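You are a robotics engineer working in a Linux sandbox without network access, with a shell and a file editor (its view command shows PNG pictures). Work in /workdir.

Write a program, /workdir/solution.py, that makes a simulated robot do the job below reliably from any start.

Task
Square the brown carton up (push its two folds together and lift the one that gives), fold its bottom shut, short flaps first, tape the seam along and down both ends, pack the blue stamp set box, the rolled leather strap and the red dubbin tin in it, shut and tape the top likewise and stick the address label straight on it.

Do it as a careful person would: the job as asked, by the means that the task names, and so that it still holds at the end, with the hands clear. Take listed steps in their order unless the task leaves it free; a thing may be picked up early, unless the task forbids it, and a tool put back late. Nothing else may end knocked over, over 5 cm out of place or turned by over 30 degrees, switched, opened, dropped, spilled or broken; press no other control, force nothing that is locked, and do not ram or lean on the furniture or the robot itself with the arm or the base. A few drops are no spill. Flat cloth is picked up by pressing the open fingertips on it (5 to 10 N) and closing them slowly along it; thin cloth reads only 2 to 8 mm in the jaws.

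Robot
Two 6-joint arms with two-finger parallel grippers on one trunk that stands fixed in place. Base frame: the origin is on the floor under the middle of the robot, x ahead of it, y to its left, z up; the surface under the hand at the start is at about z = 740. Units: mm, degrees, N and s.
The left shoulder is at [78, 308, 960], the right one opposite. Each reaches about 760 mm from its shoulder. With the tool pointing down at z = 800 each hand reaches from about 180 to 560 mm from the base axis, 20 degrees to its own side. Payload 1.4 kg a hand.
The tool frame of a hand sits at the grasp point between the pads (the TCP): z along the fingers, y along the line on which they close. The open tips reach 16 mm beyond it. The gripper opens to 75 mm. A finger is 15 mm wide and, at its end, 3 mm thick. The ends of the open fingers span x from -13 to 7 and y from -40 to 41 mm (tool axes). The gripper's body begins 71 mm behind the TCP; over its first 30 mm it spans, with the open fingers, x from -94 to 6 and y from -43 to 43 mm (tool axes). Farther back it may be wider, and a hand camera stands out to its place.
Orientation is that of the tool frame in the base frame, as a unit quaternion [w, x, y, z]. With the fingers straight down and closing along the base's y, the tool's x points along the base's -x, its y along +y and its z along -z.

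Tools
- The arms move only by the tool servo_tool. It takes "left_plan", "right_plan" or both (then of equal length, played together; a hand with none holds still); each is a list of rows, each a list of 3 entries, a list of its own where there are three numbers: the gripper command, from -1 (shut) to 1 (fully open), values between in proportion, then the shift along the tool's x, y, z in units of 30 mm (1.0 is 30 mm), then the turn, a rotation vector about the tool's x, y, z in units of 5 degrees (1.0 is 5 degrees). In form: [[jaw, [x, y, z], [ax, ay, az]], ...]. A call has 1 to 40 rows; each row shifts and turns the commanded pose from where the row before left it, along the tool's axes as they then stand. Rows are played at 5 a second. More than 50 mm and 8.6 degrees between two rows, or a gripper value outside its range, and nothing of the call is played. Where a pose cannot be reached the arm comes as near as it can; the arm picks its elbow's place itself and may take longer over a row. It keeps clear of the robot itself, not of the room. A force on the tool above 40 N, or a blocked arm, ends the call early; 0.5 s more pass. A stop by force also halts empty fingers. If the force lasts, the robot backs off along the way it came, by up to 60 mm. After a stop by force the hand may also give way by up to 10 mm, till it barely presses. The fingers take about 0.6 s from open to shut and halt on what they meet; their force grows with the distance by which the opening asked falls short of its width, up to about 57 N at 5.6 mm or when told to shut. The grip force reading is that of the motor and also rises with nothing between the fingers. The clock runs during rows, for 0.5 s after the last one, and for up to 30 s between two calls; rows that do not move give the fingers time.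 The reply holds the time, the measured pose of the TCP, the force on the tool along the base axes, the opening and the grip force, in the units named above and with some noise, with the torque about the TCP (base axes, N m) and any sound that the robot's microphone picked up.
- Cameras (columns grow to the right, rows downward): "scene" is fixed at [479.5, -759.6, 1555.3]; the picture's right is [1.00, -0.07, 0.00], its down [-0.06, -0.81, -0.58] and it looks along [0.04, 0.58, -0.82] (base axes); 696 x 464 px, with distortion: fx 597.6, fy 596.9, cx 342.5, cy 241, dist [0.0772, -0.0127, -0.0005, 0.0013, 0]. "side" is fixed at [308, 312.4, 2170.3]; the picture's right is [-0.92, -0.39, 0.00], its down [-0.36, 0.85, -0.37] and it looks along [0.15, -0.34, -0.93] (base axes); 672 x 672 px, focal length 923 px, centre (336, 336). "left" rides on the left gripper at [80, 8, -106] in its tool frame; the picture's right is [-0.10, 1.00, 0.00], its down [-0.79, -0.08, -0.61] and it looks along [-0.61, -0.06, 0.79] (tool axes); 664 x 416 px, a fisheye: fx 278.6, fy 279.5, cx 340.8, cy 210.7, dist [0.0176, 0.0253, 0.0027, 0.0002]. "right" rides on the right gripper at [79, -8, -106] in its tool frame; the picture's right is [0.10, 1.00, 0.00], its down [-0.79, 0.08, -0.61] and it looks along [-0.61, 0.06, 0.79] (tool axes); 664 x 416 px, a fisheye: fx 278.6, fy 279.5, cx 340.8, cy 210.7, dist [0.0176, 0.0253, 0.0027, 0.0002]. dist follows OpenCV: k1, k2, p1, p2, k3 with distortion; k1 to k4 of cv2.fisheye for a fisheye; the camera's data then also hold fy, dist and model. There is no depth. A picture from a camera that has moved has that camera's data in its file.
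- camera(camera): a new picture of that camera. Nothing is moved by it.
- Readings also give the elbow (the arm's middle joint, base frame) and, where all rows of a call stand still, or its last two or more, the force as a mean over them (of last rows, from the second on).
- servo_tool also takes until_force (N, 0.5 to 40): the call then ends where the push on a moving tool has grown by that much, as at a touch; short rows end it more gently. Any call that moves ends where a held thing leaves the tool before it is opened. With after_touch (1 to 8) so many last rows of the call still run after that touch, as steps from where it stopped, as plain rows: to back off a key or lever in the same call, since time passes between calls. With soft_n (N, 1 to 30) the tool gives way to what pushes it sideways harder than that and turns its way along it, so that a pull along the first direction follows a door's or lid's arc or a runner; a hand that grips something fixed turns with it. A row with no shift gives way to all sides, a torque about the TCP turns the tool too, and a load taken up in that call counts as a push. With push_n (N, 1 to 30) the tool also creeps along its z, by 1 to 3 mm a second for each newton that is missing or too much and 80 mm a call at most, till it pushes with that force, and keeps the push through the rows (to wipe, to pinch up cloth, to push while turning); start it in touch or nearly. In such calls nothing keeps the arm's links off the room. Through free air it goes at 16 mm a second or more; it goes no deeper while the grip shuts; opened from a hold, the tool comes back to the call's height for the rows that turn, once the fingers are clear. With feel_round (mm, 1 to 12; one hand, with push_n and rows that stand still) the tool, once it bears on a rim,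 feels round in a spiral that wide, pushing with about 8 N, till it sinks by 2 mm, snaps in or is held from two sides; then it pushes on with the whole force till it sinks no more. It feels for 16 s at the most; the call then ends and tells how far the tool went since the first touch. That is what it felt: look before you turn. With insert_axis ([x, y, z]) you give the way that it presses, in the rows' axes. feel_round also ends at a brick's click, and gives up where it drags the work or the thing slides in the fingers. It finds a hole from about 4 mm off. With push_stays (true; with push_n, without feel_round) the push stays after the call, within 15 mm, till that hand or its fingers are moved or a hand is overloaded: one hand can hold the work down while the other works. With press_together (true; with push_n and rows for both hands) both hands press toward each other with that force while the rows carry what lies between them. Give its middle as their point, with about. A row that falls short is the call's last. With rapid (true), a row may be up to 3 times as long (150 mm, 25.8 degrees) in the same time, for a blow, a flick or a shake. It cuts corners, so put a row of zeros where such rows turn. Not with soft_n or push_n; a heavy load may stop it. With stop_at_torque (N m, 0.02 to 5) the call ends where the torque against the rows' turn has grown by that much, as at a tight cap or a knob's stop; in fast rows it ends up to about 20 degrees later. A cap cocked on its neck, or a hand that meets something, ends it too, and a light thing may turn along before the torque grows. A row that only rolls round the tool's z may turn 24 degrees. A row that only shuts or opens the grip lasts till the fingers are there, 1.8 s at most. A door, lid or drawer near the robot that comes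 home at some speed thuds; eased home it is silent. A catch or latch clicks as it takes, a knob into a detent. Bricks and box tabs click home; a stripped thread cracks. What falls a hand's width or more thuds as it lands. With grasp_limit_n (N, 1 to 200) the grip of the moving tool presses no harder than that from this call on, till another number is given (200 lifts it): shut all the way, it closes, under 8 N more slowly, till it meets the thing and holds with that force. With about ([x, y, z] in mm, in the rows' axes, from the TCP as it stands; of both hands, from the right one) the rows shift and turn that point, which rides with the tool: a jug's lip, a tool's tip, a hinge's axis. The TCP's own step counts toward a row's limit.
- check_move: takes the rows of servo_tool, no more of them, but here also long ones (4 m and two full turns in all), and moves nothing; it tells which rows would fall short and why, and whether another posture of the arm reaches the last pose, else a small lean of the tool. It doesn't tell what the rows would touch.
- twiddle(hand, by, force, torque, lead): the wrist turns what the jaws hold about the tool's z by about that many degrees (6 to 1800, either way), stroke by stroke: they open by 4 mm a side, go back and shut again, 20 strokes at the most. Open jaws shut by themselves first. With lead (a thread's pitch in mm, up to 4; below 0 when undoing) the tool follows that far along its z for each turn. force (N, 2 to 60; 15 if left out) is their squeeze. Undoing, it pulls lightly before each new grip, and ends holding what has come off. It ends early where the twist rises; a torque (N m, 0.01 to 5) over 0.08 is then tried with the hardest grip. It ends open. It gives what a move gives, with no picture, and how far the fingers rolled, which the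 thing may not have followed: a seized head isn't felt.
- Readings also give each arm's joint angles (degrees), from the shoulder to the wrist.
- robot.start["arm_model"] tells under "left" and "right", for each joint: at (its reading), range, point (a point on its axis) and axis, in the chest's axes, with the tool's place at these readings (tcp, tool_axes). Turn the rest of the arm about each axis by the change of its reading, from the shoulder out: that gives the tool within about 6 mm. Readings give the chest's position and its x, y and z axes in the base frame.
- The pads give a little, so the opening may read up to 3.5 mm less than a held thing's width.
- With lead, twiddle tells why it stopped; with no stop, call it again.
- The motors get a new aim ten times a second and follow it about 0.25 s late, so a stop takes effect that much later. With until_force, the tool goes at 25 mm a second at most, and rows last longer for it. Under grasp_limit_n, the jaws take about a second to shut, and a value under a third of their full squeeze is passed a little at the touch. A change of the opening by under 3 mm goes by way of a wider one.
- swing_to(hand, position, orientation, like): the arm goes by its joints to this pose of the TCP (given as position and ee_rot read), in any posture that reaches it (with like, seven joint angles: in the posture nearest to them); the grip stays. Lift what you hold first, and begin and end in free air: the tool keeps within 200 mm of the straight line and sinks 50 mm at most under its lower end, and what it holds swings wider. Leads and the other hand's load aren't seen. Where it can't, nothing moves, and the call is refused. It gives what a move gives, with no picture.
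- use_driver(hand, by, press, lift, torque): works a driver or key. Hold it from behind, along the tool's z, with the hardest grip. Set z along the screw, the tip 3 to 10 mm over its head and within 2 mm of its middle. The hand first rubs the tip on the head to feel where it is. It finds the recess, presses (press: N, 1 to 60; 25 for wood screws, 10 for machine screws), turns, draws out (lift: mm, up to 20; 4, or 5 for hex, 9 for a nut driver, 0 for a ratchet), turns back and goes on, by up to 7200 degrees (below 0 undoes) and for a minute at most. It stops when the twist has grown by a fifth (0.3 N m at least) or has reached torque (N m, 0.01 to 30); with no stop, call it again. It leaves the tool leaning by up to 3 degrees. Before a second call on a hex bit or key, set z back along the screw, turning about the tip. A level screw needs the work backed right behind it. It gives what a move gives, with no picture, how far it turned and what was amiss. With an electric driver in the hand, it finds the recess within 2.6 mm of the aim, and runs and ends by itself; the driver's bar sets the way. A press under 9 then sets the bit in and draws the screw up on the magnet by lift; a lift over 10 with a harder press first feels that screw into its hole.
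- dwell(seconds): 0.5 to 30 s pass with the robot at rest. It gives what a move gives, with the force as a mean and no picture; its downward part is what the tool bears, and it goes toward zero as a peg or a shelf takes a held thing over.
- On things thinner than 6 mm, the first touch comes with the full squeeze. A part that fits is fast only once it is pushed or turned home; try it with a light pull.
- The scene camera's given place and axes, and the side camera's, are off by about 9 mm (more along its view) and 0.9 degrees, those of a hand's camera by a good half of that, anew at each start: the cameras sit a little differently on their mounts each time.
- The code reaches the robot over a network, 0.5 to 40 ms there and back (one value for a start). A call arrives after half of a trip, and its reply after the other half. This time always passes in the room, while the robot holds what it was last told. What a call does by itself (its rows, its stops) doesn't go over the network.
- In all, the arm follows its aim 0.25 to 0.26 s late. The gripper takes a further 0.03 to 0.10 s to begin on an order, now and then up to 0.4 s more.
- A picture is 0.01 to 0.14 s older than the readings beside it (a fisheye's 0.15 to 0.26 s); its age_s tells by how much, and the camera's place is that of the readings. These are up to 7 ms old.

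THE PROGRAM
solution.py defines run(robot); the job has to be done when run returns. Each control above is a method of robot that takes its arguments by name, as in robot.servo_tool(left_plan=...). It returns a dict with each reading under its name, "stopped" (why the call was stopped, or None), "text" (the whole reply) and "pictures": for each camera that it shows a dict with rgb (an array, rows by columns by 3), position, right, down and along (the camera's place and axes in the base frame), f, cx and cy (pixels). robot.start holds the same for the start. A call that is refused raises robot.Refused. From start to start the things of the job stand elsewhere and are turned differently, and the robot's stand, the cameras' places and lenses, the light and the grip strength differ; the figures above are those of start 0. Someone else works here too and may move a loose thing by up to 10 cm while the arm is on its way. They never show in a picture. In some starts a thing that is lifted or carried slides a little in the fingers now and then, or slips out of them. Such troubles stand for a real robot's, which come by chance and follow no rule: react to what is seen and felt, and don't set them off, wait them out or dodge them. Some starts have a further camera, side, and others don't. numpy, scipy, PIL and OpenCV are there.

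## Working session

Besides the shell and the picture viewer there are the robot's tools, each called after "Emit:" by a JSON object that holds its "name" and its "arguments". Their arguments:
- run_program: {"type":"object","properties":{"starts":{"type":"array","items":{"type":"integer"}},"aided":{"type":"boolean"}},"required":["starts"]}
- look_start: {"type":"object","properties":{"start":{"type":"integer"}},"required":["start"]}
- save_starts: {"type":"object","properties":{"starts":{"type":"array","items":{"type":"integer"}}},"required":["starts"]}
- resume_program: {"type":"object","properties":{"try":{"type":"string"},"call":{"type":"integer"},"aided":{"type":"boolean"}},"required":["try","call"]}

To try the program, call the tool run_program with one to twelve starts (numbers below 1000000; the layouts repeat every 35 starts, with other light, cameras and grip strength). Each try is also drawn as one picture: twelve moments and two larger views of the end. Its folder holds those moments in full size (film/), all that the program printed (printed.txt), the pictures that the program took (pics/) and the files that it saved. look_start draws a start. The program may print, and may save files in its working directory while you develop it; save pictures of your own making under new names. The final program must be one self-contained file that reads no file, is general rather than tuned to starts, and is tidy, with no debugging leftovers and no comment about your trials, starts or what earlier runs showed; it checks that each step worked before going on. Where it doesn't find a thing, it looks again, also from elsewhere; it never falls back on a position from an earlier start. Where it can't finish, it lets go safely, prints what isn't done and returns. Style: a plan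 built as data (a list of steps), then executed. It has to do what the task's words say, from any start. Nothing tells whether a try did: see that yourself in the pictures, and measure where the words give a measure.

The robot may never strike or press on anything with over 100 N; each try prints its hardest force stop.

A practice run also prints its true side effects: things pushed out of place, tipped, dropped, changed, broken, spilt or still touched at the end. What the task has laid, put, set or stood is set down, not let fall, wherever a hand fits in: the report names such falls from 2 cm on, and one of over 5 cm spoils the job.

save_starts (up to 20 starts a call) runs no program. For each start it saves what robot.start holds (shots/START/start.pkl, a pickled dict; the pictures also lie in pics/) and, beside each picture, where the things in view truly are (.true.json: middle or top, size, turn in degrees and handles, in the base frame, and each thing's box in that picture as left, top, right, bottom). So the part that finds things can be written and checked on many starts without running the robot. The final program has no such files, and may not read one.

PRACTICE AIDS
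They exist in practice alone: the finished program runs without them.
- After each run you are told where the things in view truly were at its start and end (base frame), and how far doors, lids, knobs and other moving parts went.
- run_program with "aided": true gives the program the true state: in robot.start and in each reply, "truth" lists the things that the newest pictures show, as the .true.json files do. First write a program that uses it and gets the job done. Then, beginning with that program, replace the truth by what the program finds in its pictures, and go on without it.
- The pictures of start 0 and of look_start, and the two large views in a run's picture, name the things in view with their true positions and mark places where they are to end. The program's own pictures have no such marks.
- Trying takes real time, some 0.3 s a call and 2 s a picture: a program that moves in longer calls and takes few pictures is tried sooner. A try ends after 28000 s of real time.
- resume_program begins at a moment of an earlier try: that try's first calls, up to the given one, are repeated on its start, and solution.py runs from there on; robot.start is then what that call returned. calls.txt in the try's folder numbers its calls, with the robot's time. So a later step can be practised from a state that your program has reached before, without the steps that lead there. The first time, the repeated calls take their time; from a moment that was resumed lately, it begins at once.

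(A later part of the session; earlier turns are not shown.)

```bash
cd /workdir && cat src/a_geo.py src/b_cam.py
```

```text
"""Squares up a flat carton, shuts and tapes its bottom, packs it, shuts and tapes its top and labels it.

Units are mm, degrees and N. Poses are 4 x 4 matrices in the base frame; the helpers take whole arrays of them.
"""
import cv2
import numpy as np
from scipy.optimize import least_squares
from scipy.sparse.csgraph import shortest_path
from scipy.spatial.transform import Rotation

# ---------------------------------------------------------------------------------------------------- geometry

X, Y, Z = np.eye(3)
TABLE = 740.0


class Failed(Exception):
    """A step did not go as it should."""


def require(condition, complaint):
    if not condition:
        raise Failed(complaint)


def sin(deg):
    return np.sin(np.radians(deg))


def cos(deg):
    return np.cos(np.radians(deg))


def wrap(deg, period=360):
    return (deg + period / 2) % period - period / 2


def heading(v):
    return np.degrees(np.arctan2(v[..., 1], v[..., 0]))


def norm(v):
    return np.sqrt((v * v).sum(-1))


def unit(v):
    return v / (norm(v)[..., None] + 1e-12)


def vec(*parts):
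    return np.stack(np.broadcast_arrays(*parts), -1).astype(float)


def every(*choices):
    """All combinations of the choices, as one flat array for each."""
    return [a.ravel() for a in np.meshgrid(*choices, indexing='ij')]


def pose(p=(0, 0, 0), R=np.eye(3)):
    T = np.zeros(np.broadcast_shapes(np.shape(p)[:-1], np.shape(R)[:-2]) + (4, 4))
    T[..., :3, :3], T[..., :3, 3], T[..., 3, 3] = R, p, 1
    return T


def shift(x=0, y=0, z=0):
    return pose(vec(x, y, z))


def turn(axis, deg):
    k, deg = np.cross(np.eye(3), axis), np.asarray(deg)[..., None, None]
    return pose(R=np.eye(3) + sin(deg) * k + (1 - cos(deg)) * (k @ k))


def spot(x, y, z, yaw=0):
    return shift(x, y, z) @ turn(Z, yaw)


def origin(T):
    return T[..., :3, 3]


def yaw_of(T):
    return heading(T[..., :3, 0])


def inv(T):
    return np.linalg.inv(T)


def apply(T, p):
    """One point, or rows of points, carried by one pose or by many."""
    p = np.asarray(p, float)
    if p.ndim == 1:
        return T[..., :3, :3] @ p + origin(T)
    return p @ np.swapaxes(T[..., :3, :3], -1, -2) + origin(T)[..., None, :]


def nudge(T, x):
    """T shifted by x[:3] and turned about its own origin by the rotation vector x[3:]."""
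    return pose(origin(T) + x[..., :3], Rotation.from_rotvec(np.radians(x[..., 3:])).as_matrix() @ T[:3, :3])


def change(A, B):
    """The nudge that takes A to B."""
    return np.r_[origin(B) - origin(A), np.degrees(Rotation.from_matrix(B[:3, :3] @ A[:3, :3].T).as_rotvec())]


def aim(yaw=0, pitch=0, roll=0):
    """Tool axes that point down, tipped by pitch toward the heading yaw, and rolled."""
    return turn(Z, yaw) @ turn(Y, 180 - np.asarray(pitch)) @ turn(Z, roll)


def carry(T, balls):
    """Balls (x, y, z, radius) carried by poses."""
    p = apply(T, balls[:, :3])
    return np.concatenate([p, np.broadcast_to(balls[:, 3:], p.shape[:-1] + (1,))], -1)


def block(T, low, high):
    """A cuboid as the pose of its middle and its half sizes."""
    low, high = np.array(low, float), np.array(high, float)
    return T @ pose((low + high) / 2), (high - low) / 2


def off_blocks(balls, blocks):
    gap = np.inf
    for T, half in blocks:
        out = np.abs(apply(inv(T), balls[..., :3])) - half
        gap = np.minimum(gap, norm(np.maximum(out, 0)) + np.minimum(out.max(-1), 0))
    return gap - balls[..., 3]


def off_balls(a, b):
    return (norm(a[..., :, None, :3] - b[..., None, :, :3]) - b[..., None, :, 3]).min(-1) - a[..., 3]


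# -------------------------------------------------------------------------------------------------- arm model

FINGERTIP = np.array([-2.0, 0, 16])
BY_TIP = pose(-FINGERTIP)
FURNITURE = {'table': [block(np.eye(4), (150, -1000, 500), (1200, 1000, TABLE))],
             'shelf': [block(np.eye(4), (-300, -400, 800), (160, 400, 853))],
             'board': [block(shift(690, 0, TABLE) @ turn(Y, 20), (0, -550, 0), (200, -40, 320))]}
FINGER_BALLS = np.array([(x, side * y, z, r, side) for x, y, z, r in (
    (-2, 0, 10, 6), (-9, 1, -8, 10), (-8, 5, -32, 13), (-35, 5, -32, 13), (-9, 11, -60, 15), (-45, 11, -60, 15), (-83, 11, -60, 15))
    for side in (1, -1)], float)
PALM_BALLS = np.array([(x, y, -82, 18) for x in (-14, -44, -74) for y in (26, -26)]
                      + [(-44, 0, -125, 32), (80, 0, -115, 27), (30, 0, -105, 10)], float)


class Chain:
    """Kinematics of one arm, with joint angles counted from the posture in which the hand points straight ahead."""

    def __init__(self, model, chest):
        joints, neutral = [0, 1, 3, 4, 5, 6], np.array([0, 0, 90, 0, 90, 0])
        T, points, axes = chest, [], []
        for j, angle in zip(joints, neutral):
            point, axis = np.array(model['point'][j], float), unit(np.array(model['axis'][j], float))
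            points.append(apply(T, point))
            axes.append(T[:3, :3] @ axis)
            T = T @ pose(point) @ turn(axis, angle - model['at'][j]) @ pose(-point)
        p = np.array(points)
        sense = np.sign((np.array(axes) * [Z, Y, Y, Y, Z, X]).sum(1))
        self.limits = np.sort((np.array(model['range'])[joints].T - neutral) * sense, 0)
        self.base = np.r_[p[0, :2], p[1, 2]]
        self.offset, self.link = p[1, 0] - p[0, 0], p[4, 0] - p[3, 0]
        self.upper, self.fore = norm(p[2] - p[1]), norm(p[3] - p[2])
        self.crank = 90 - heading((p[3] - p[2])[::2])
        self.wrist = apply(turn(Y, -90), [p[4, 0], p[5, 1], p[5, 2]] - apply(T, model['tcp']))

    def frames(self, q):
        """The tool's pose, and a point on each joint's axis with that axis."""
        column = pose(self.base) @ turn(Z, q[..., 0])
        shoulder = column @ shift(self.offset) @ turn(Y, q[..., 1])
        elbow = shoulder @ shift(z=self.upper) @ turn(Y, q[..., 2] + self.crank)
        knuckle = elbow @ shift(z=self.fore) @ turn(Y, q[..., 3] - self.crank)
        wrist = knuckle @ shift(self.link) @ turn(Z, q[..., 4])
        links = np.stack([column, shoulder, elbow, knuckle, wrist, wrist], -3)
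        axes = np.einsum('...jab,jb->...ja', links[..., :3, :3], np.array([Z, Y, Y, Y, Z, X]))
        return wrist @ turn(X, q[..., 5]) @ turn(Y, 90) @ pose(-self.wrist), origin(links), axes

    def tool(self, q):
        return self.frames(q)[0]

    def joints(self, T):
        """Joint angles for tool poses; a pose beyond reach gives an elbow angle beyond its limit."""
        w = apply(T, self.wrist) - self.base
        azimuth = heading(w)
        R = turn(Z, -azimuth) @ T
        pitch = -heading(R[..., :3:2, 2])
        arm = vec(w[..., 2] + self.link * sin(pitch), norm(w[..., :2]) - self.link * cos(pitch) - self.offset)
        a, b = self.upper, self.fore
        bend = np.degrees(np.arccos(np.clip((norm(arm) ** 2 - a * a - b * b) / (2 * a * b), -1, 1)))
        lift = heading(arm) - heading(vec(a + b * cos(bend), b * sin(bend)))
        return vec(azimuth, lift, bend - self.crank, wrap(pitch - lift - bend + self.crank),
                   np.degrees(np.arcsin(np.clip(R[..., 1, 2], -1, 1))), heading(R[..., 1, 1::-1]))

    def slack(self, q):
        """Degrees left to the nearest joint limit or to a nearly stretched elbow."""
        return np.minimum(np.minimum(q - self.limits[0], self.limits[1] - q).min(-1), q[..., 2] + self.crank - 12)

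    def torques(self, q, loads=()):
        """Joint torques (N m) of the arm's own weight, and of forces at points of the tool."""
        T, at, axes = self.frames(q)

        def moment(place, force, last=6):
            return np.cross(axes, place[..., None, :] - at) @ force / 1000 * (np.arange(6) < last)
        own = (moment(at[..., 1:3, :].mean(-2), -14 * Z, 2) + moment(at[..., 2:4, :].mean(-2), -10 * Z, 3)
               + moment(at[..., 4, :], -5 * Z, 4) + moment(apply(T, (-44, 0, -110)), -9 * Z))
        return own, sum((moment(apply(T, point), force) for force, point in loads), 0 * own)

    def balls(self, q, width, held):
        """Balls that cover the fingers (first), what they hold, the hand and the arm."""
        T, at, _ = self.frames(q)
        fingers = FINGER_BALLS[:, :4] + np.outer(FINGER_BALLS[:, 4], [0, width / 2, 0, 0])
        t = np.linspace(0, 1, 6)[:, None]
        shoulder, elbow, knuckle, wrist = (at[..., k:k + 1, :] for k in range(1, 5))
        arm = np.concatenate([shoulder + (elbow - shoulder) * t[3:5], elbow + (knuckle - elbow) * t, wrist], -2)
        radii = np.broadcast_to(np.array([36, 36, 44, 36, 32, 30, 32, 40, 42.0])[:, None], arm.shape[:-1] + (1,))
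        return np.concatenate([carry(T, np.r_[fingers, held, PALM_BALLS]), np.concatenate([arm, radii], -1)], -2)
from a_geo import *
# ---------------------------------------------------------------------------------------------------- cameras


def blur(image, sigma):
    return cv2.GaussianBlur(image, (0, 0), sigma)


class View:
    """One picture with its lens, its place as given and its place T as calibrated."""

    def __init__(self, name, data):
        self.name = name
        self.rgb = np.ascontiguousarray(data['rgb'])
        u, _, vt = np.linalg.svd(np.column_stack([data['right'], data['down'], data['along']]))
        self.given = self.T = pose(data['position'], u @ vt)
        self.focal = vec(data['f'], data.get('fy', data['f']))
        self.centre = vec(data['cx'], data['cy'])
        self.fisheye = data.get('model') == 'fisheye'
        self.dist = np.array(data.get('dist', np.zeros(5)), float)
        self.posture = None
        self.arms = np.zeros((0, 4))

    def project(self, points):
        """The pixels of points, and whether they are in the picture."""
        p = (np.asarray(points, float) - origin(self.T)) @ self.T[:3, :3]
        if self.fisheye:
            angle = np.arctan2(norm(p[..., :2]), p[..., 2])
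            xy = unit(p[..., :2]) * (angle * np.polyval(np.r_[self.dist[3::-1], 1], angle ** 2))[..., None]
            seen = angle < 1.1
        else:
            x, y = np.moveaxis(p[..., :2] / np.maximum(p[..., 2:], 1), -1, 0)
            rr, (k1, k2, p1, p2, k3) = x * x + y * y, self.dist
            s = 1 + rr * (k1 + rr * (k2 + rr * k3)) + 2 * (p1 * y + p2 * x)
            xy, seen = vec(x * s + p2 * rr, y * s + p1 * rr), rr < 1
        uv = xy * self.focal + self.centre
        return uv, seen & ((uv > 1) & (uv < np.array(self.rgb.shape[1::-1]) - 2)).all(-1)

    def rays(self, uv):
        K = np.r_[np.c_[np.diag(self.focal), self.centre], [Z]]
        undistort = cv2.fisheye.undistortPoints if self.fisheye else cv2.undistortPoints
        xy = undistort(np.array(uv, float).reshape(-1, 1, 2), K, self.dist)[:, 0]
        return unit(vec(*xy.T, 1)) @ self.T[:3, :3].T

    def sample(self, image, points):
        uv, seen = self.project(points)
        return cv2.remap(image, uv.astype(np.float32), None, cv2.INTER_LINEAR), seen
```

```bash
cd /workdir && cat src/c_rig.py
```

```text
from b_cam import *
# ----------------------------------------------------------------------------------------------------- motion

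STIFFNESS = np.radians([300, 350, 280, 12, 12, 12])  # N m a degree
FRICTION = np.array([0.05, 0.27, 0.15, 0.68, 0.58, 1.0])  # degrees by which a moving joint trails
NOTHING = np.zeros((0, 4))
NO_FORCE = (np.zeros(3), FINGERTIP)
# An arm's flaws: nudge of its camera's mount (6), nudge of its base (6), joint offsets (6), degrees of give a N m (4).
USUAL_FLAWS = np.r_[np.zeros(18), 0.05, 0.0, 0.36, 0.75]
FLAW_SPREAD = np.r_[[5] * 3, [.5] * 3, [4] * 3, [.6] * 3, [1.0] * 3, [2.5] * 3, .1, .1, .3, .3]


class Arm:
    """One arm: where it is read, where it truly is, and what it was last told."""

    def __init__(self, name, reply):
        self.name = name
        self.chain = Chain(reply['arm_model'][name], pose(reply['chest position'], np.array(reply['chest axes']).T))
        self.flaws = USUAL_FLAWS
        self.opening, self.held, self.weight = 75.0, NOTHING, NO_FORCE
        self.read(reply)
        self.restart()

    def read(self, reply):
        w, x, y, z = reply[self.name + '_ee_rot']
        self.reading = pose(reply[self.name + '_position'], Rotation.from_quat([x, y, z, w]).as_matrix())
        self.q = self.chain.joints(self.reading)
        self.width = reply[self.name + '_width']

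    def restart(self):
        """Goes on from the reading, as the robot does after a stop."""
        self.command, self.push = self.reading, NO_FORCE
        self.trim, self.drag = np.zeros(6), np.zeros(6)
        self.goal = self.here

    def loads(self, push=None):
        force, point = push or self.push
        return [self.weight, (-force, point)]

    def stance(self, flaws):
        return nudge(pose(self.chain.base), flaws[6:12]) @ pose(-self.chain.base)

    def unread(self, q, loads, flaws):
        """The part of the joint angles that the motors do not read."""
        return flaws[12:18] + sum(self.chain.torques(q, loads)) * np.r_[0, flaws[18:], 0]

    def true_tool(self, q, loads, flaws):
        return self.stance(flaws) @ self.chain.tool(q + self.unread(q, loads, flaws))

    def true_camera(self, view, flaws):
        mount = inv(self.chain.tool(view.posture[0])) @ view.given
        return self.true_tool(*view.posture, flaws) @ mount @ nudge(np.eye(4), flaws[:6])

    @property
    def here(self):
        return self.true_tool(self.q, self.loads(), self.flaws)

    @property
    def above(self):
        """How far the hand is above where it was sent."""
        return self.here[2, 3] - self.goal[2, 3]

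    def joints(self, T, push=None):
        """The joint readings at which the tool is truly at T."""
        true = self.chain.joints(inv(self.stance(self.flaws)) @ T)
        return true - self.unread(true - self.flaws[12:18], self.loads(push), self.flaws)

    def balls(self, q=None, opening=None):
        q = self.q if q is None else q
        true = q + self.unread(q, self.loads(), self.flaws)
        balls = self.chain.balls(true, self.width if opening is None else opening, self.held)
        balls[..., :3] = apply(self.stance(self.flaws), balls[..., :3])
        return balls

    def rows(self, path, push, opening):
        """Rows that lead the tool along true poses, ahead of the joints' friction and their give under load."""
        q = self.joints(np.array([self.goal, *path]), push)
        share = np.minimum(np.arange(len(q)) / min(len(path), 5), 1)[:, None]
        old, new = (self.chain.torques(q, self.loads(p))[1] for p in (self.push, push))
        give = (old * (1 - share) + new * share) / STIFFNESS
        jaw, rows = np.linspace(self.opening, opening, len(q)) / 37.5 - 1, []
        for k in range(1, len(q)):
            self.drag = np.clip(self.drag + (q[k] - q[k - 1]) / 0.5, -1, 1)
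            self.trim = self.trim * np.exp(-norm(q[k] - q[k - 1]) / 30)
            angles = np.clip(q[k] - give[k] + self.drag * FRICTION + self.trim, *(self.chain.limits + [[.7], [-.7]]))
            target = self.chain.tool(angles)
            step = change(np.eye(4), inv(self.command) @ target)
            parts = int(max(norm(step[:3]) / 49, norm(step[3:]) / 8.5)) + 1
            start = self.command
            for T in nudge(start, np.outer(np.arange(1, parts + 1) / parts, change(start, target))):
                step, self.command = change(np.eye(4), inv(self.command) @ T), T
                rows.append([jaw[k], list(step[:3] / 30), list(step[3:] / 5)])
        self.goal, self.push, self.opening = path[-1], push, opening
        return rows


class Rig:
    """Both arms and the cameras. Poses are true ones, and travel keeps clear of the blocks in room."""

    def __init__(self, robot):
        self.robot = robot
        self.left, self.right = self.arms = [Arm(name, robot.start) for name in ('left', 'right')]
        self.fixed = {name: np.zeros(6) for name in ('scene', 'side') if name in robot.start['pictures']}
        self.room = dict(FURNITURE)
        self.heard = ''
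        self.random = np.random.default_rng(0)

    def other(self, arm):
        return self.right if arm is self.left else self.left

    def take(self, reply):
        for arm in self.arms:
            arm.read(reply)
        self.heard += f" {reply.get('heard') or ''}"
        return reply

    def wait(self, seconds):
        self.take(self.robot.dwell(seconds=seconds))

    def play(self, paths, pushes=None, openings=None, **options):
        """Leads arms along their paths together, a pose a row. A push is a force, or a force and a point of the tool."""
        pushes = {arm: (pushes or {}).get(arm, arm.push) for arm in paths}
        pushes = {arm: p if isinstance(p, tuple) else (p, FINGERTIP) for arm, p in pushes.items()}
        for arm, path in paths.items():
            require(arm.chain.slack(arm.joints(np.array(path))).min() > -1.5, f'the {arm.name} hand cannot reach')
        openings = {arm: (openings or {}).get(arm, arm.opening) for arm in paths}
        plans = {arm.name + '_plan': arm.rows(path, pushes[arm], openings[arm]) for arm, path in paths.items()}
        count = max(map(len, plans.values()))
        for rows in plans.values():
            rows += [[rows[-1][0], [0, 0, 0], [0, 0, 0]]] * (count - len(rows))
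        for first in range(0, count, 40):
            reply = self.take(self.robot.servo_tool(**{k: rows[first:first + 40] for k, rows in plans.items()}, **options))
            trouble = reply['stopped'] or next((key for key in reply if 'out of reach' in key), None)
            if trouble:
                for arm in self.arms if reply['stopped'] else paths:
                    arm.restart()
                raise Failed(f'the move was stopped: {trouble}')

    def move(self, goals, pushes=None, step=12, rows=1, settle=0, **options):
        """Moves arms in straight lines through their poses, by step mm a row."""
        goals = {**{arm: arm.goal for arm in pushes or {}}, **goals}
        goals = {arm: np.reshape(T, (-1, 4, 4)) for arm, T in goals.items()}
        paths = {arm: [arm.goal] for arm in goals}
        legs = max(map(len, goals.values()))
        for leg in range(legs):
            ways = {arm: change(paths[arm][-1], T[min(leg, len(T) - 1)]) for arm, T in goals.items()}
            count = max(max(norm(w[:3]) / step, norm(w[3:]) / min(step / 2, 6.5)) for w in ways.values())
            count = int(np.ceil(max(count, rows, 3 / legs if pushes else 1)))
            for arm, way in ways.items():
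                paths[arm] += list(nudge(paths[arm][-1], np.outer(np.arange(1, count + 1) / count, way)))
        self.play({arm: path[1:] for arm, path in paths.items()}, pushes, **options)
        self.settle(goals, settle)

    def settle(self, arms, tries=2):
        """Trims the commands until the hands, in free air, are where they were sent."""
        for _ in range(tries):
            off = [arm for arm in arms if norm(change(arm.here, arm.goal) * [1, 1, 1, 1.5, 1.5, 1.5]) > 1.8]
            for arm in off:
                error = arm.joints(arm.goal) - arm.q
                arm.trim = arm.trim + error
            if off:
                self.play({arm: [arm.goal] for arm in off})

    def feel_down(self, arm, T, step):
        """Lowers a hand toward a pose in short steps, until something bears it."""
        way, free = change(arm.goal, T), arm.above
        count = int(np.ceil(-way[2] / step))
        for stop in nudge(arm.goal, np.outer(np.arange(1, count + 1) / count, way)):
            self.move({arm: stop})
            if arm.above - free > 4.5:
                self.move({arm: shift(z=arm.above - free - 1) @ stop})
                return

    def jaws(self, openings, force=200):
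        for arm, opening in openings.items():
            arm.opening = opening
        self.move({arm: arm.goal for arm in openings}, rows=4 if force == 200 else 7, grasp_limit_n=force)

    def gaps(self, arm, q, opening=None, touching=0, ignore=(), also=(), other=None):
        """The arm's gaps to each thing in the room and to the other arm; its first balls may be touching things."""
        balls = arm.balls(q, opening)
        groups = [group for name, group in self.room.items() if name not in ignore] + [also]
        gaps = [off_blocks(balls[..., touching:, :], group).min(-1) for group in groups]
        other = self.other(arm).balls() if other is None else other
        return vec(*gaps, off_balls(balls, other).min(-1) - 28 if other.size else np.inf)

    def rate(self, arm, paths, **context):
        """How comfortably the arm does each of some paths: under zero, it cannot."""
        q = arm.joints(paths)
        slack = arm.chain.slack(q).min(-1)
        ease = np.minimum(1.5 * (slack - 2), 25)
        fit = slack > 0
        if fit.any():
            ease[fit] = np.minimum(ease[fit], self.gaps(arm, q[fit], **context).min((-2, -1)))
        return np.where(fit, ease, ease - 100)

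    def choose(self, arm, paths, cost=0, **context):
        """The number of the path that suits the arm best."""
        ease = self.rate(arm, paths, **context)
        require(ease.max() > 0, f'the {arm.name} hand has no room to work')
        return np.argmax(np.where(ease > 0, ease - cost, -np.inf))

    def route(self, arm, goal, opening):
        """A way by the joints to the goal that keeps clear of everything, found on a random roadmap."""
        ends = arm.joints(np.array([arm.goal, goal]))
        require(arm.chain.slack(ends[1]) > 0, f'the {arm.name} hand cannot reach')
        weights = np.array([7, 7, 6, 4, 3, 1.5])

        def gaps(q):
            return np.min([self.gaps(arm, q, width) for width in {arm.opening, opening}], 0)

        def free(q):
            wanted = (end_gaps + 0.1 * norm((q[:, None] - ends) * weights)[..., None]).min(1)
            return (gaps(q) > np.minimum(wanted, 20)).all(-1)

        def line(a, b, step):
            return np.linspace(a, b, int(norm((b - a) * weights) / step) + 2)
        nodes, shut, end_gaps = ends, [], np.minimum(gaps(ends), 22) - 3
        for spread in (0, 12, 20, 30, 45):
            new = ends[0] + self.random.random((5 * spread, 1)) * (ends[1] - ends[0])
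            new = new + self.random.normal(0, spread, new.shape) * [.6, .8, 1, 1.4, 1, 1]
            if spread:
                nodes = np.r_[nodes, new[(arm.chain.slack(new) > 3) & free(new)]]
            lengths = (norm((nodes[:, None] - nodes) * weights) + 30) ** (1.15 if spread else 1)
            for _ in range(150):
                for i, j in shut:
                    lengths[i, j] = lengths[j, i] = np.inf
                before = shortest_path(lengths, indices=0, return_predecessors=True)[1]
                if before[1] < 0:
                    break
                stops = [1]
                while stops[0]:
                    stops.insert(0, before[stops[0]])
                legs = list(zip(stops, stops[1:]))
                bad = [(i, j) for i, j in legs if not free(line(nodes[i], nodes[j], 18)).all()]
                if not bad:
                    return np.concatenate([line(nodes[i], nodes[j], 4)[1:] for i, j in legs])
                shut += bad
        raise Failed(f'the {arm.name} hand finds no free way')

    def travel(self, arm, goal, opening=None, step=45, settle=0):
        """Takes a hand through free air to a pose, setting its opening on the way."""
        opening = arm.opening if opening is None else opening
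        way = arm.true_tool(self.route(arm, goal, opening), arm.loads(), arm.flaws)
        path = [arm.goal]
        for T in way[:-1]:
            d = change(path[-1], T)
            if max(norm(d[:3]) / (step - 5), norm(d[3:]) / 6) > 1:
                path.append(T)
        arm.opening = opening
        self.play({arm: path[1:] + [goal]}, {arm: NO_FORCE})
        self.settle([arm], settle)

    def withdraw(self, arm):
        """Takes the load off a hand and draws it back or up, whichever way is freest."""
        arm.goal, arm.trim = arm.here, np.zeros(6)
        ways = unit(np.array([Z, Z - arm.goal[:3, 2], -arm.goal[:3, 2]]))
        paths = pose(ways[:, None] * np.arange(0, 81, 10)[:, None]) @ arm.goal
        q = arm.joints(paths)
        reached = np.minimum.accumulate(arm.chain.slack(q) > min(arm.chain.slack(arm.q) - 0.5, 4), 1)
        best = np.argmax(np.where(reached, np.minimum(self.gaps(arm, q).min(-1), 30), 0).sum(1))
        self.move({arm: paths[best, max(reached[best].sum() - 1, 0)]}, {arm: NO_FORCE})

    def look(self, *arms, fixed=True):
        """Pictures from the cameras of these arms and from the fixed ones."""
        if arms:
            self.wait(0.5)
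        views = []
        for source in [*arms, *(self.fixed if fixed else ())]:
            name = getattr(source, 'name', source)
            view = View(name, self.robot.camera(camera=name)['pictures'][name])
            if source in arms:
                view.posture = source.q, source.loads()
                view.T = source.true_camera(view, source.flaws)
            else:
                view.T = nudge(view.given, self.fixed[name])
            view.arms = np.concatenate([arm.balls() for arm in self.arms])
            views.append(view)
        return views
```

```bash
cd /workdir && cat src/e_see.py
```

```text
from d_cal import *
# ------------------------------------------------------------------------------------------------- perception
# A thing is found by moving its model until its edges lie on edges, and its marks on their colours, in all views.

ALONG = np.linspace(0.08, 0.92, 6)[:, None]


def study(view):
    """Adds to a view where no arm hides the scene, where each colour is, and its edges, coarse and fine."""
    logs = np.log(blur(view.rgb.astype(np.float32), 0.7) + 6)
    warm, yellow = blur(logs[..., 0] - logs[..., 1], 0.8), blur(logs[..., 1] - logs[..., 2], 0.8)
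    light = logs[..., 1] - np.percentile(logs[..., 1], 85)
    grey = np.abs(warm) + np.abs(yellow) < 0.22
    near = np.zeros(warm.shape, np.uint8)
    for ball in view.arms:
        way = ball[:3] - origin(view.T)
        if norm(way) > ball[3] + 35 and unit(way) @ view.T[:3, 2] > 0.3:
            radius = np.arcsin((ball[3] + 14) / norm(way)) * view.focal[0] * 1.1
            cv2.circle(near, [int(u) for u in view.project(ball[:3])[0]], int(radius), 1, -1)
    hidden = (near > 0) & ((np.abs(yellow) < 0.2) & (np.abs(warm) < 0.35) | (light < -1.7)) | (view.rgb.max(-1) < 14)
    view.open = 1 - cv2.dilate(hidden.astype(np.float32), np.ones((5, 5)))
    colours = {'red': (warm > 0.4) & (warm - 2.2 * yellow > 0.2), 'blue': warm + yellow < -0.45,
               'leather': (warm > 0.42) & (warm - yellow > 0.12) & (warm - 2.2 * yellow < 0.05),
               'white': grey & (light > -0.15), 'dark': grey & (light < -0.35),
               'tan': (warm > 0.05) & (yellow > 0.2) & (warm - yellow < 0.12)}
    texture = blur(np.abs(blur(warm + yellow, 1.5) - blur(warm + yellow, 4)), 4)
    colours['card'] = colours['tan'] & (texture < 0.0085)
    view.colours = {name: (where.astype(np.float32) - 0.4) * view.open for name, where in colours.items()}
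    view.yellow, view.edges = yellow, []
    for sigma in (3.0, 0.9):
        smooth = blur(logs * view.open[..., None], sigma) / (blur(view.open, sigma)[..., None] + 1e-4)
        slope = np.stack(np.gradient(smooth, axis=(1, 0)), -1) * view.open[..., None, None]
        usual = np.moveaxis(slope[view.colours['tan'] > 0][::5], -1, 1).reshape(-1, 3)
        whiten = np.eye(3)
        for _ in range(4 if len(usual) > 100 else 0):
            size = norm(usual @ whiten.T)
            whiten = np.linalg.inv(np.linalg.cholesky(np.cov(usual[size <= np.percentile(size, 85)].T) + 1e-9 * np.eye(3)))
        slope = (whiten.astype(np.float32) @ slope).reshape(warm.shape + (6,))
        slope /= (blur(norm(slope), 3 * sigma) + 3)[..., None]
        view.edges.append([np.ascontiguousarray(slope[..., k::2]) for k in (0, 1)])
    return view


def strokes(*corners, length=45):
    """A line through the corners, cut into strokes of a few points each."""
    found = []
    for a, b in zip(np.array(corners[:-1], float), np.array(corners[1:], float)):
        stops = np.linspace(a, b, max(round(norm(b - a) / length), 1) + 1)
        found += [p + ALONG * (q - p) for p, q in zip(stops, stops[1:])]
    return np.array(found)


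def rim(half_x, half_y, z, x=0, y=0):
    return strokes(*vec(x + half_x * np.array([1, 1, -1, -1, 1]), y + half_y * np.array([1, -1, -1, 1, 1]), z))


def circle(radius, z, x=0, y=0, count=8):
    angles = np.arange(count) * 360 / count
    return vec(x + radius * cos(angles), y + radius * sin(angles), z)


def ring(*where):
    return circle(*where, count=48).reshape(8, 6, 3)


def patch(xs, ys, z):
    return vec(*every(xs, ys), z)


class Shape:
    """A rigid thing, placed by (x, y, yaw).

    Marks are (colour, weight, points), bounds are pairs of corners, and it can be grasped every so many degrees of turn.
    """

    def __init__(self, edges, marks, *bounds, level=0, turns=180):
        self.edges, self.marks, self.bounds, self.level, self.turns = np.concatenate(edges), marks, bounds, level, turns
        self.owners = np.zeros(len(self.edges), int)

    def frame(self, x):
        return spot(x[..., 0], x[..., 1], self.level, x[..., 2])

    def parts(self, x):
        return self.frame(x)[..., None, :, :]

    def blocks(self, x):
        return [block(self.frame(x), *corners) for corners in zip(self.bounds[::2], self.bounds[1::2])]

    def showing(self, x, view):
        return np.ones(self.edges.shape[:2])

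    def outline(self, x):
        T = self.parts(x)[..., self.owners, :, :]
        return self.edges @ np.swapaxes(T[..., :3, :3], -1, -2) + origin(T)[..., None, :]

    def edge_fit(self, outline, view, scale, showing):
        """How strong an edge the view shows along each stroke."""
        uv, seen = view.project(outline)
        way = unit(uv[..., -1, :] - uv[..., 0, :])
        pixels = uv.astype(np.float32).reshape(len(uv), -1, 2)
        gx, gy = (np.einsum('nes,nesc->nec', seen * showing, cv2.remap(g, pixels, None, cv2.INTER_LINEAR).reshape(seen.shape + (3,)))
                  for g in view.edges[scale])
        return (norm(gx * way[..., 1:] - gy * way[..., :1]) / len(ALONG)) ** 1.5

    def colour_fit(self, x, view):
        T = self.frame(x)
        return sum(weight * np.multiply(*view.sample(view.colours[colour], apply(T, points))).mean(-1)
                   for colour, weight, points in self.marks)

    def fit(self, views, guess, reach, tries=400):
        """The best place within reach of the guess, found by breeding the best of many random ones."""
        random, guess, reach = np.random.default_rng(1), np.array(guess, float), np.array(reach, float)
        pool = np.r_[[guess], guess + random.uniform(-1, 1, (tries, len(guess))) * reach]
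        for scale, keep, widest, rounds in ((0, 30, 1.0, 4), (0, 10, 0.5, 3), (1, 8, 0.3, 4), (1, 4, 0.1, 4)):
            showing = [self.showing(pool[0], view) for view in views]

            def score(x):
                outline = self.outline(x)
                edges = sum(self.edge_fit(outline[:, s.any(1)], v, scale, s[s.any(1)]).sum(-1) for v, s in zip(views, showing))
                return edges + sum(self.colour_fit(x, v) for v in views) - (((x - guess) / (reach + 1e-9)) ** 2).sum(-1)
            scores = score(pool)
            for _ in range(rounds):
                best = np.argsort(-scores)[:keep]
                size = widest * 0.04 ** random.random((120, 1)) * (random.random((120, len(guess))) < 0.5)
                young = pool[random.choice(best, 120)] + random.normal(size=size.shape) * size * reach
                young = np.clip(young, guess - reach, guess + reach)
                pool, scores = np.r_[pool[best], young], np.r_[scores[best], score(young)]
            pool = pool[np.argsort(-scores)[:40]]
        return pool[0]

    def evidence(self, x, views):
        """The share of the visible strokes that lie on edges, and how much of the colours' full score is reached."""
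        hits = count = colour = full = 1e-6
        outline = self.outline(x[None])
        for view in views:
            showing = self.showing(x, view)
            plain = (np.multiply(*view.sample(view.open, outline[0])) * showing).mean(-1) > 0.8
            hits += (self.edge_fit(outline, view, 1, showing)[0] > 0.6)[plain].sum()
            count += plain.sum()
            colour += np.sum(self.colour_fit(x[None], view))
            for _, weight, points in self.marks:
                full += max(0.6 * weight, -0.4 * weight) * np.multiply(*view.sample(view.open, apply(self.frame(x[None]), points))).mean()
        return hits / (count + 1), colour / (full + 2)


def brick(colour, half_width, height, level):
    marks = [(colour, 40, patch(np.array([-1, 1]) * (half_width - 6), (-49, -35, 35, 49), height))]
    return Shape([rim(half_width, 55, height)], marks, (-half_width, -55, 0), (half_width, 55, height), level=level)


def drum(colour, radius, height, level):
    marks = [(colour, 30, circle(radius - 8, height)), (colour, -30, circle(radius + 11, height))]
    return Shape([ring(radius, height)], marks, (-radius, -radius, 0), (radius, radius, height), level=level, turns=15)


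def wheel(colour, radius, height, level):
    rims = [ring(radius, side * height / 2, radius)[..., ::-1] for side in (1, -1)]
    marks = [(colour, 30, circle(radius - 8, 0, radius)[:, ::-1]), (colour, -30, circle(radius + 22, radius))]
    return Shape(rims, marks, (-height / 2, -radius, 0), (height / 2, radius, 2 * radius), level=level)


TRAY = TABLE + 4
SHAPES = {
    'flat carton': Shape([rim(137, 206, 751, 0, -84)] + [strokes((52 * k, y, 753), (137 * k, y, 753)) for k in (1, -1) for y in (-44, -50)],
                         [('card', 60, patch((-110, -20, 20, 110), np.linspace(-265, 95, 6), 751))], (-137, -290, TABLE), (137, 122, 754)),
    'tape gun': Shape([ring(37.5, 23.5, 37, 11), ring(54, 24, 37, 11), rim(65, 10.5, 14, -88, -16.5)],
                      [('red', 30, circle(27, 26, 37, 11)), ('red', 40, patch(np.linspace(-140, -35, 6), (-22, -11), 10)),
                       ('red', -20, circle(46, 26, 37, 11))], (-154, -28, -29), (-20, -5, 18), (-10, -38, -29), (85, 60, 29),
                      (85, -62, -29), (154, 0, 29), level=769),
    'stamp set box': brick('blue', 25, 36, TRAY),
    'dubbin tin': drum('red', 25, 40, TRAY),
    'leather strap': drum('leather', 25.5, 32, TRAY),
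    'tray': Shape([rim(89, 84, 753)], [('tan', -40, patch((-75, 0, 75), (-70, 0, 70), 748)), ('dark', 20, rim(80, 75, 748)[:, 2])],
                  (-90, -85, TABLE), (90, 85, 753)),
    'label': Shape([rim(57, 38, 815)], [('white', 40, patch((-20, 15, 50), (-30, 0, 30), 815)),
                                        ('dark', 40, np.r_[patch((-15, 20, 50), (-48, 48), 815), patch(68, (-25, 25), 815)])],
                   (-36, -60, TABLE), (86, 60, 815), (-57, -38, 811), (-36, 38, 815)),
}
STUCK_LABEL = Shape([rim(57, 38, 0)], [('white', 40, patch((-50, -15, 15, 50), (-33, 33), 0))], level=TABLE + 107)
# Other ways in which a thing may come to lie.
GUISES = {'stamp set box': [brick('blue', 25, 36, TABLE), brick('blue', 18, 50, TABLE + 1)],
          'dubbin tin': [drum('red', 25, 40, TABLE), wheel('red', 25, 40, TABLE + 1)],
          'leather strap': [drum('leather', 25.5, 32, TABLE), wheel('leather', 25.5, 32, TABLE + 1)]}


LONG, WIDE, FLAP = 122.0, 87.0, 86.0  # half the carton's length and width between the walls' middles, a flap's depth
HINGES = np.array([51.0, 47, 51, 47])  # from the walls' middle to the far, left, near and right flaps' hinges
TOP = 53.0


class Carton(Shape):
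    """The opened carton, placed by (x, y, yaw, shear, and how far its far, left, near and right upper flaps are folded).

    Its frame lies amid the walls with y along the seam. It stands with one end up, or lies with its axis along x.
    Its other end, the lower or farther one, has straight flaps or is shut.
    """

    def __init__(self, lying, shut):
        self.lying, self.shut, self.marks = lying, shut, ()
        self.level = TABLE + (WIDE + 2 if lying else 53 if shut else 137)
        self.halves = np.r_[vec(2, [LONG, WIDE] * 2, HINGES), vec(2, [LONG - 1, WIDE - 3] * 4, FLAP / 2)]
        rims = [rim(half[1] + 1, half[2], 2)[..., [2, 0, 1]] for half in self.halves]
        self.edges = np.concatenate(rims)
        self.owners = np.repeat(np.arange(12), [len(r) for r in rims])

    def parts(self, x):
        shear = x[..., 3:4]
        across = vec(cos(shear), -sin(shear), 0)
        middles = WIDE * across * [[1], [0], [-1], [0]] + LONG * Y * [[0], [1], [0], [-1]]
        frame = self.frame(x)[..., None, :, :]
        if self.lying:
            frame = frame @ shift(z=WIDE * (cos(shear) - 1)) @ turn(Y, -90)
        walls = frame @ pose(middles) @ turn(Z, np.array([0, 90, 180, 270]) + heading(across) * [0, 1, 0, 1])
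        upper = walls @ shift(z=HINGES) @ turn(Y, -x[..., 4:]) @ shift(z=FLAP / 2)
        lower = walls @ turn(X, 180) @ shift(z=HINGES) @ turn(Y, -90 * self.shut) @ shift(z=FLAP / 2)
        return np.concatenate([walls, upper, lower], -3)

    def blocks(self, x):
        return list(zip(self.parts(x), self.halves))

    def showing(self, x, view):
        """Which points no other panel hides. Straight creases and the edges within a shut end hardly show."""
        points, frames = self.outline(x).reshape(-1, 3), inv(self.parts(x))
        local, eye = apply(frames, points), apply(frames, origin(view.T))[:, None]
        t = local[..., :1] / (local[..., :1] - eye[..., :1] + 1e-9)
        through = (np.abs(local + t * (eye - local))[..., 1:] < self.halves[:, None, 1:] + 2).all(-1)
        behind = through & (t[..., 0] > 0) & (t[..., 0] < 1) & (np.abs(local[..., 0]) > 3)
        level = np.abs(np.diff(self.edges[:, :2, 2]))[:, 0] < 1e-6
        is_wall, outward = self.owners < 4, self.edges[:, 0, 2] > 0
        upper = np.where(is_wall, outward, self.owners < 8)
        fold = np.where(upper, x[4 + self.owners % 4], 90 * self.shut)
        crease = level & (is_wall & (fold < 25) | ~is_wall & ~outward)
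        within = np.where(upper, min(x[4::2]) > 75, self.shut) & ~is_wall & ((self.owners % 2 == 1) | level & outward)
        return ~behind.any(0).reshape(self.edges.shape[:2]) * ~(crease | within)[:, None] * 1.0


OPENED, BOTTOM_UP, ON_ITS_SIDE, UPRIGHT = Carton(True, False), Carton(False, False), Carton(True, True), Carton(False, True)
```

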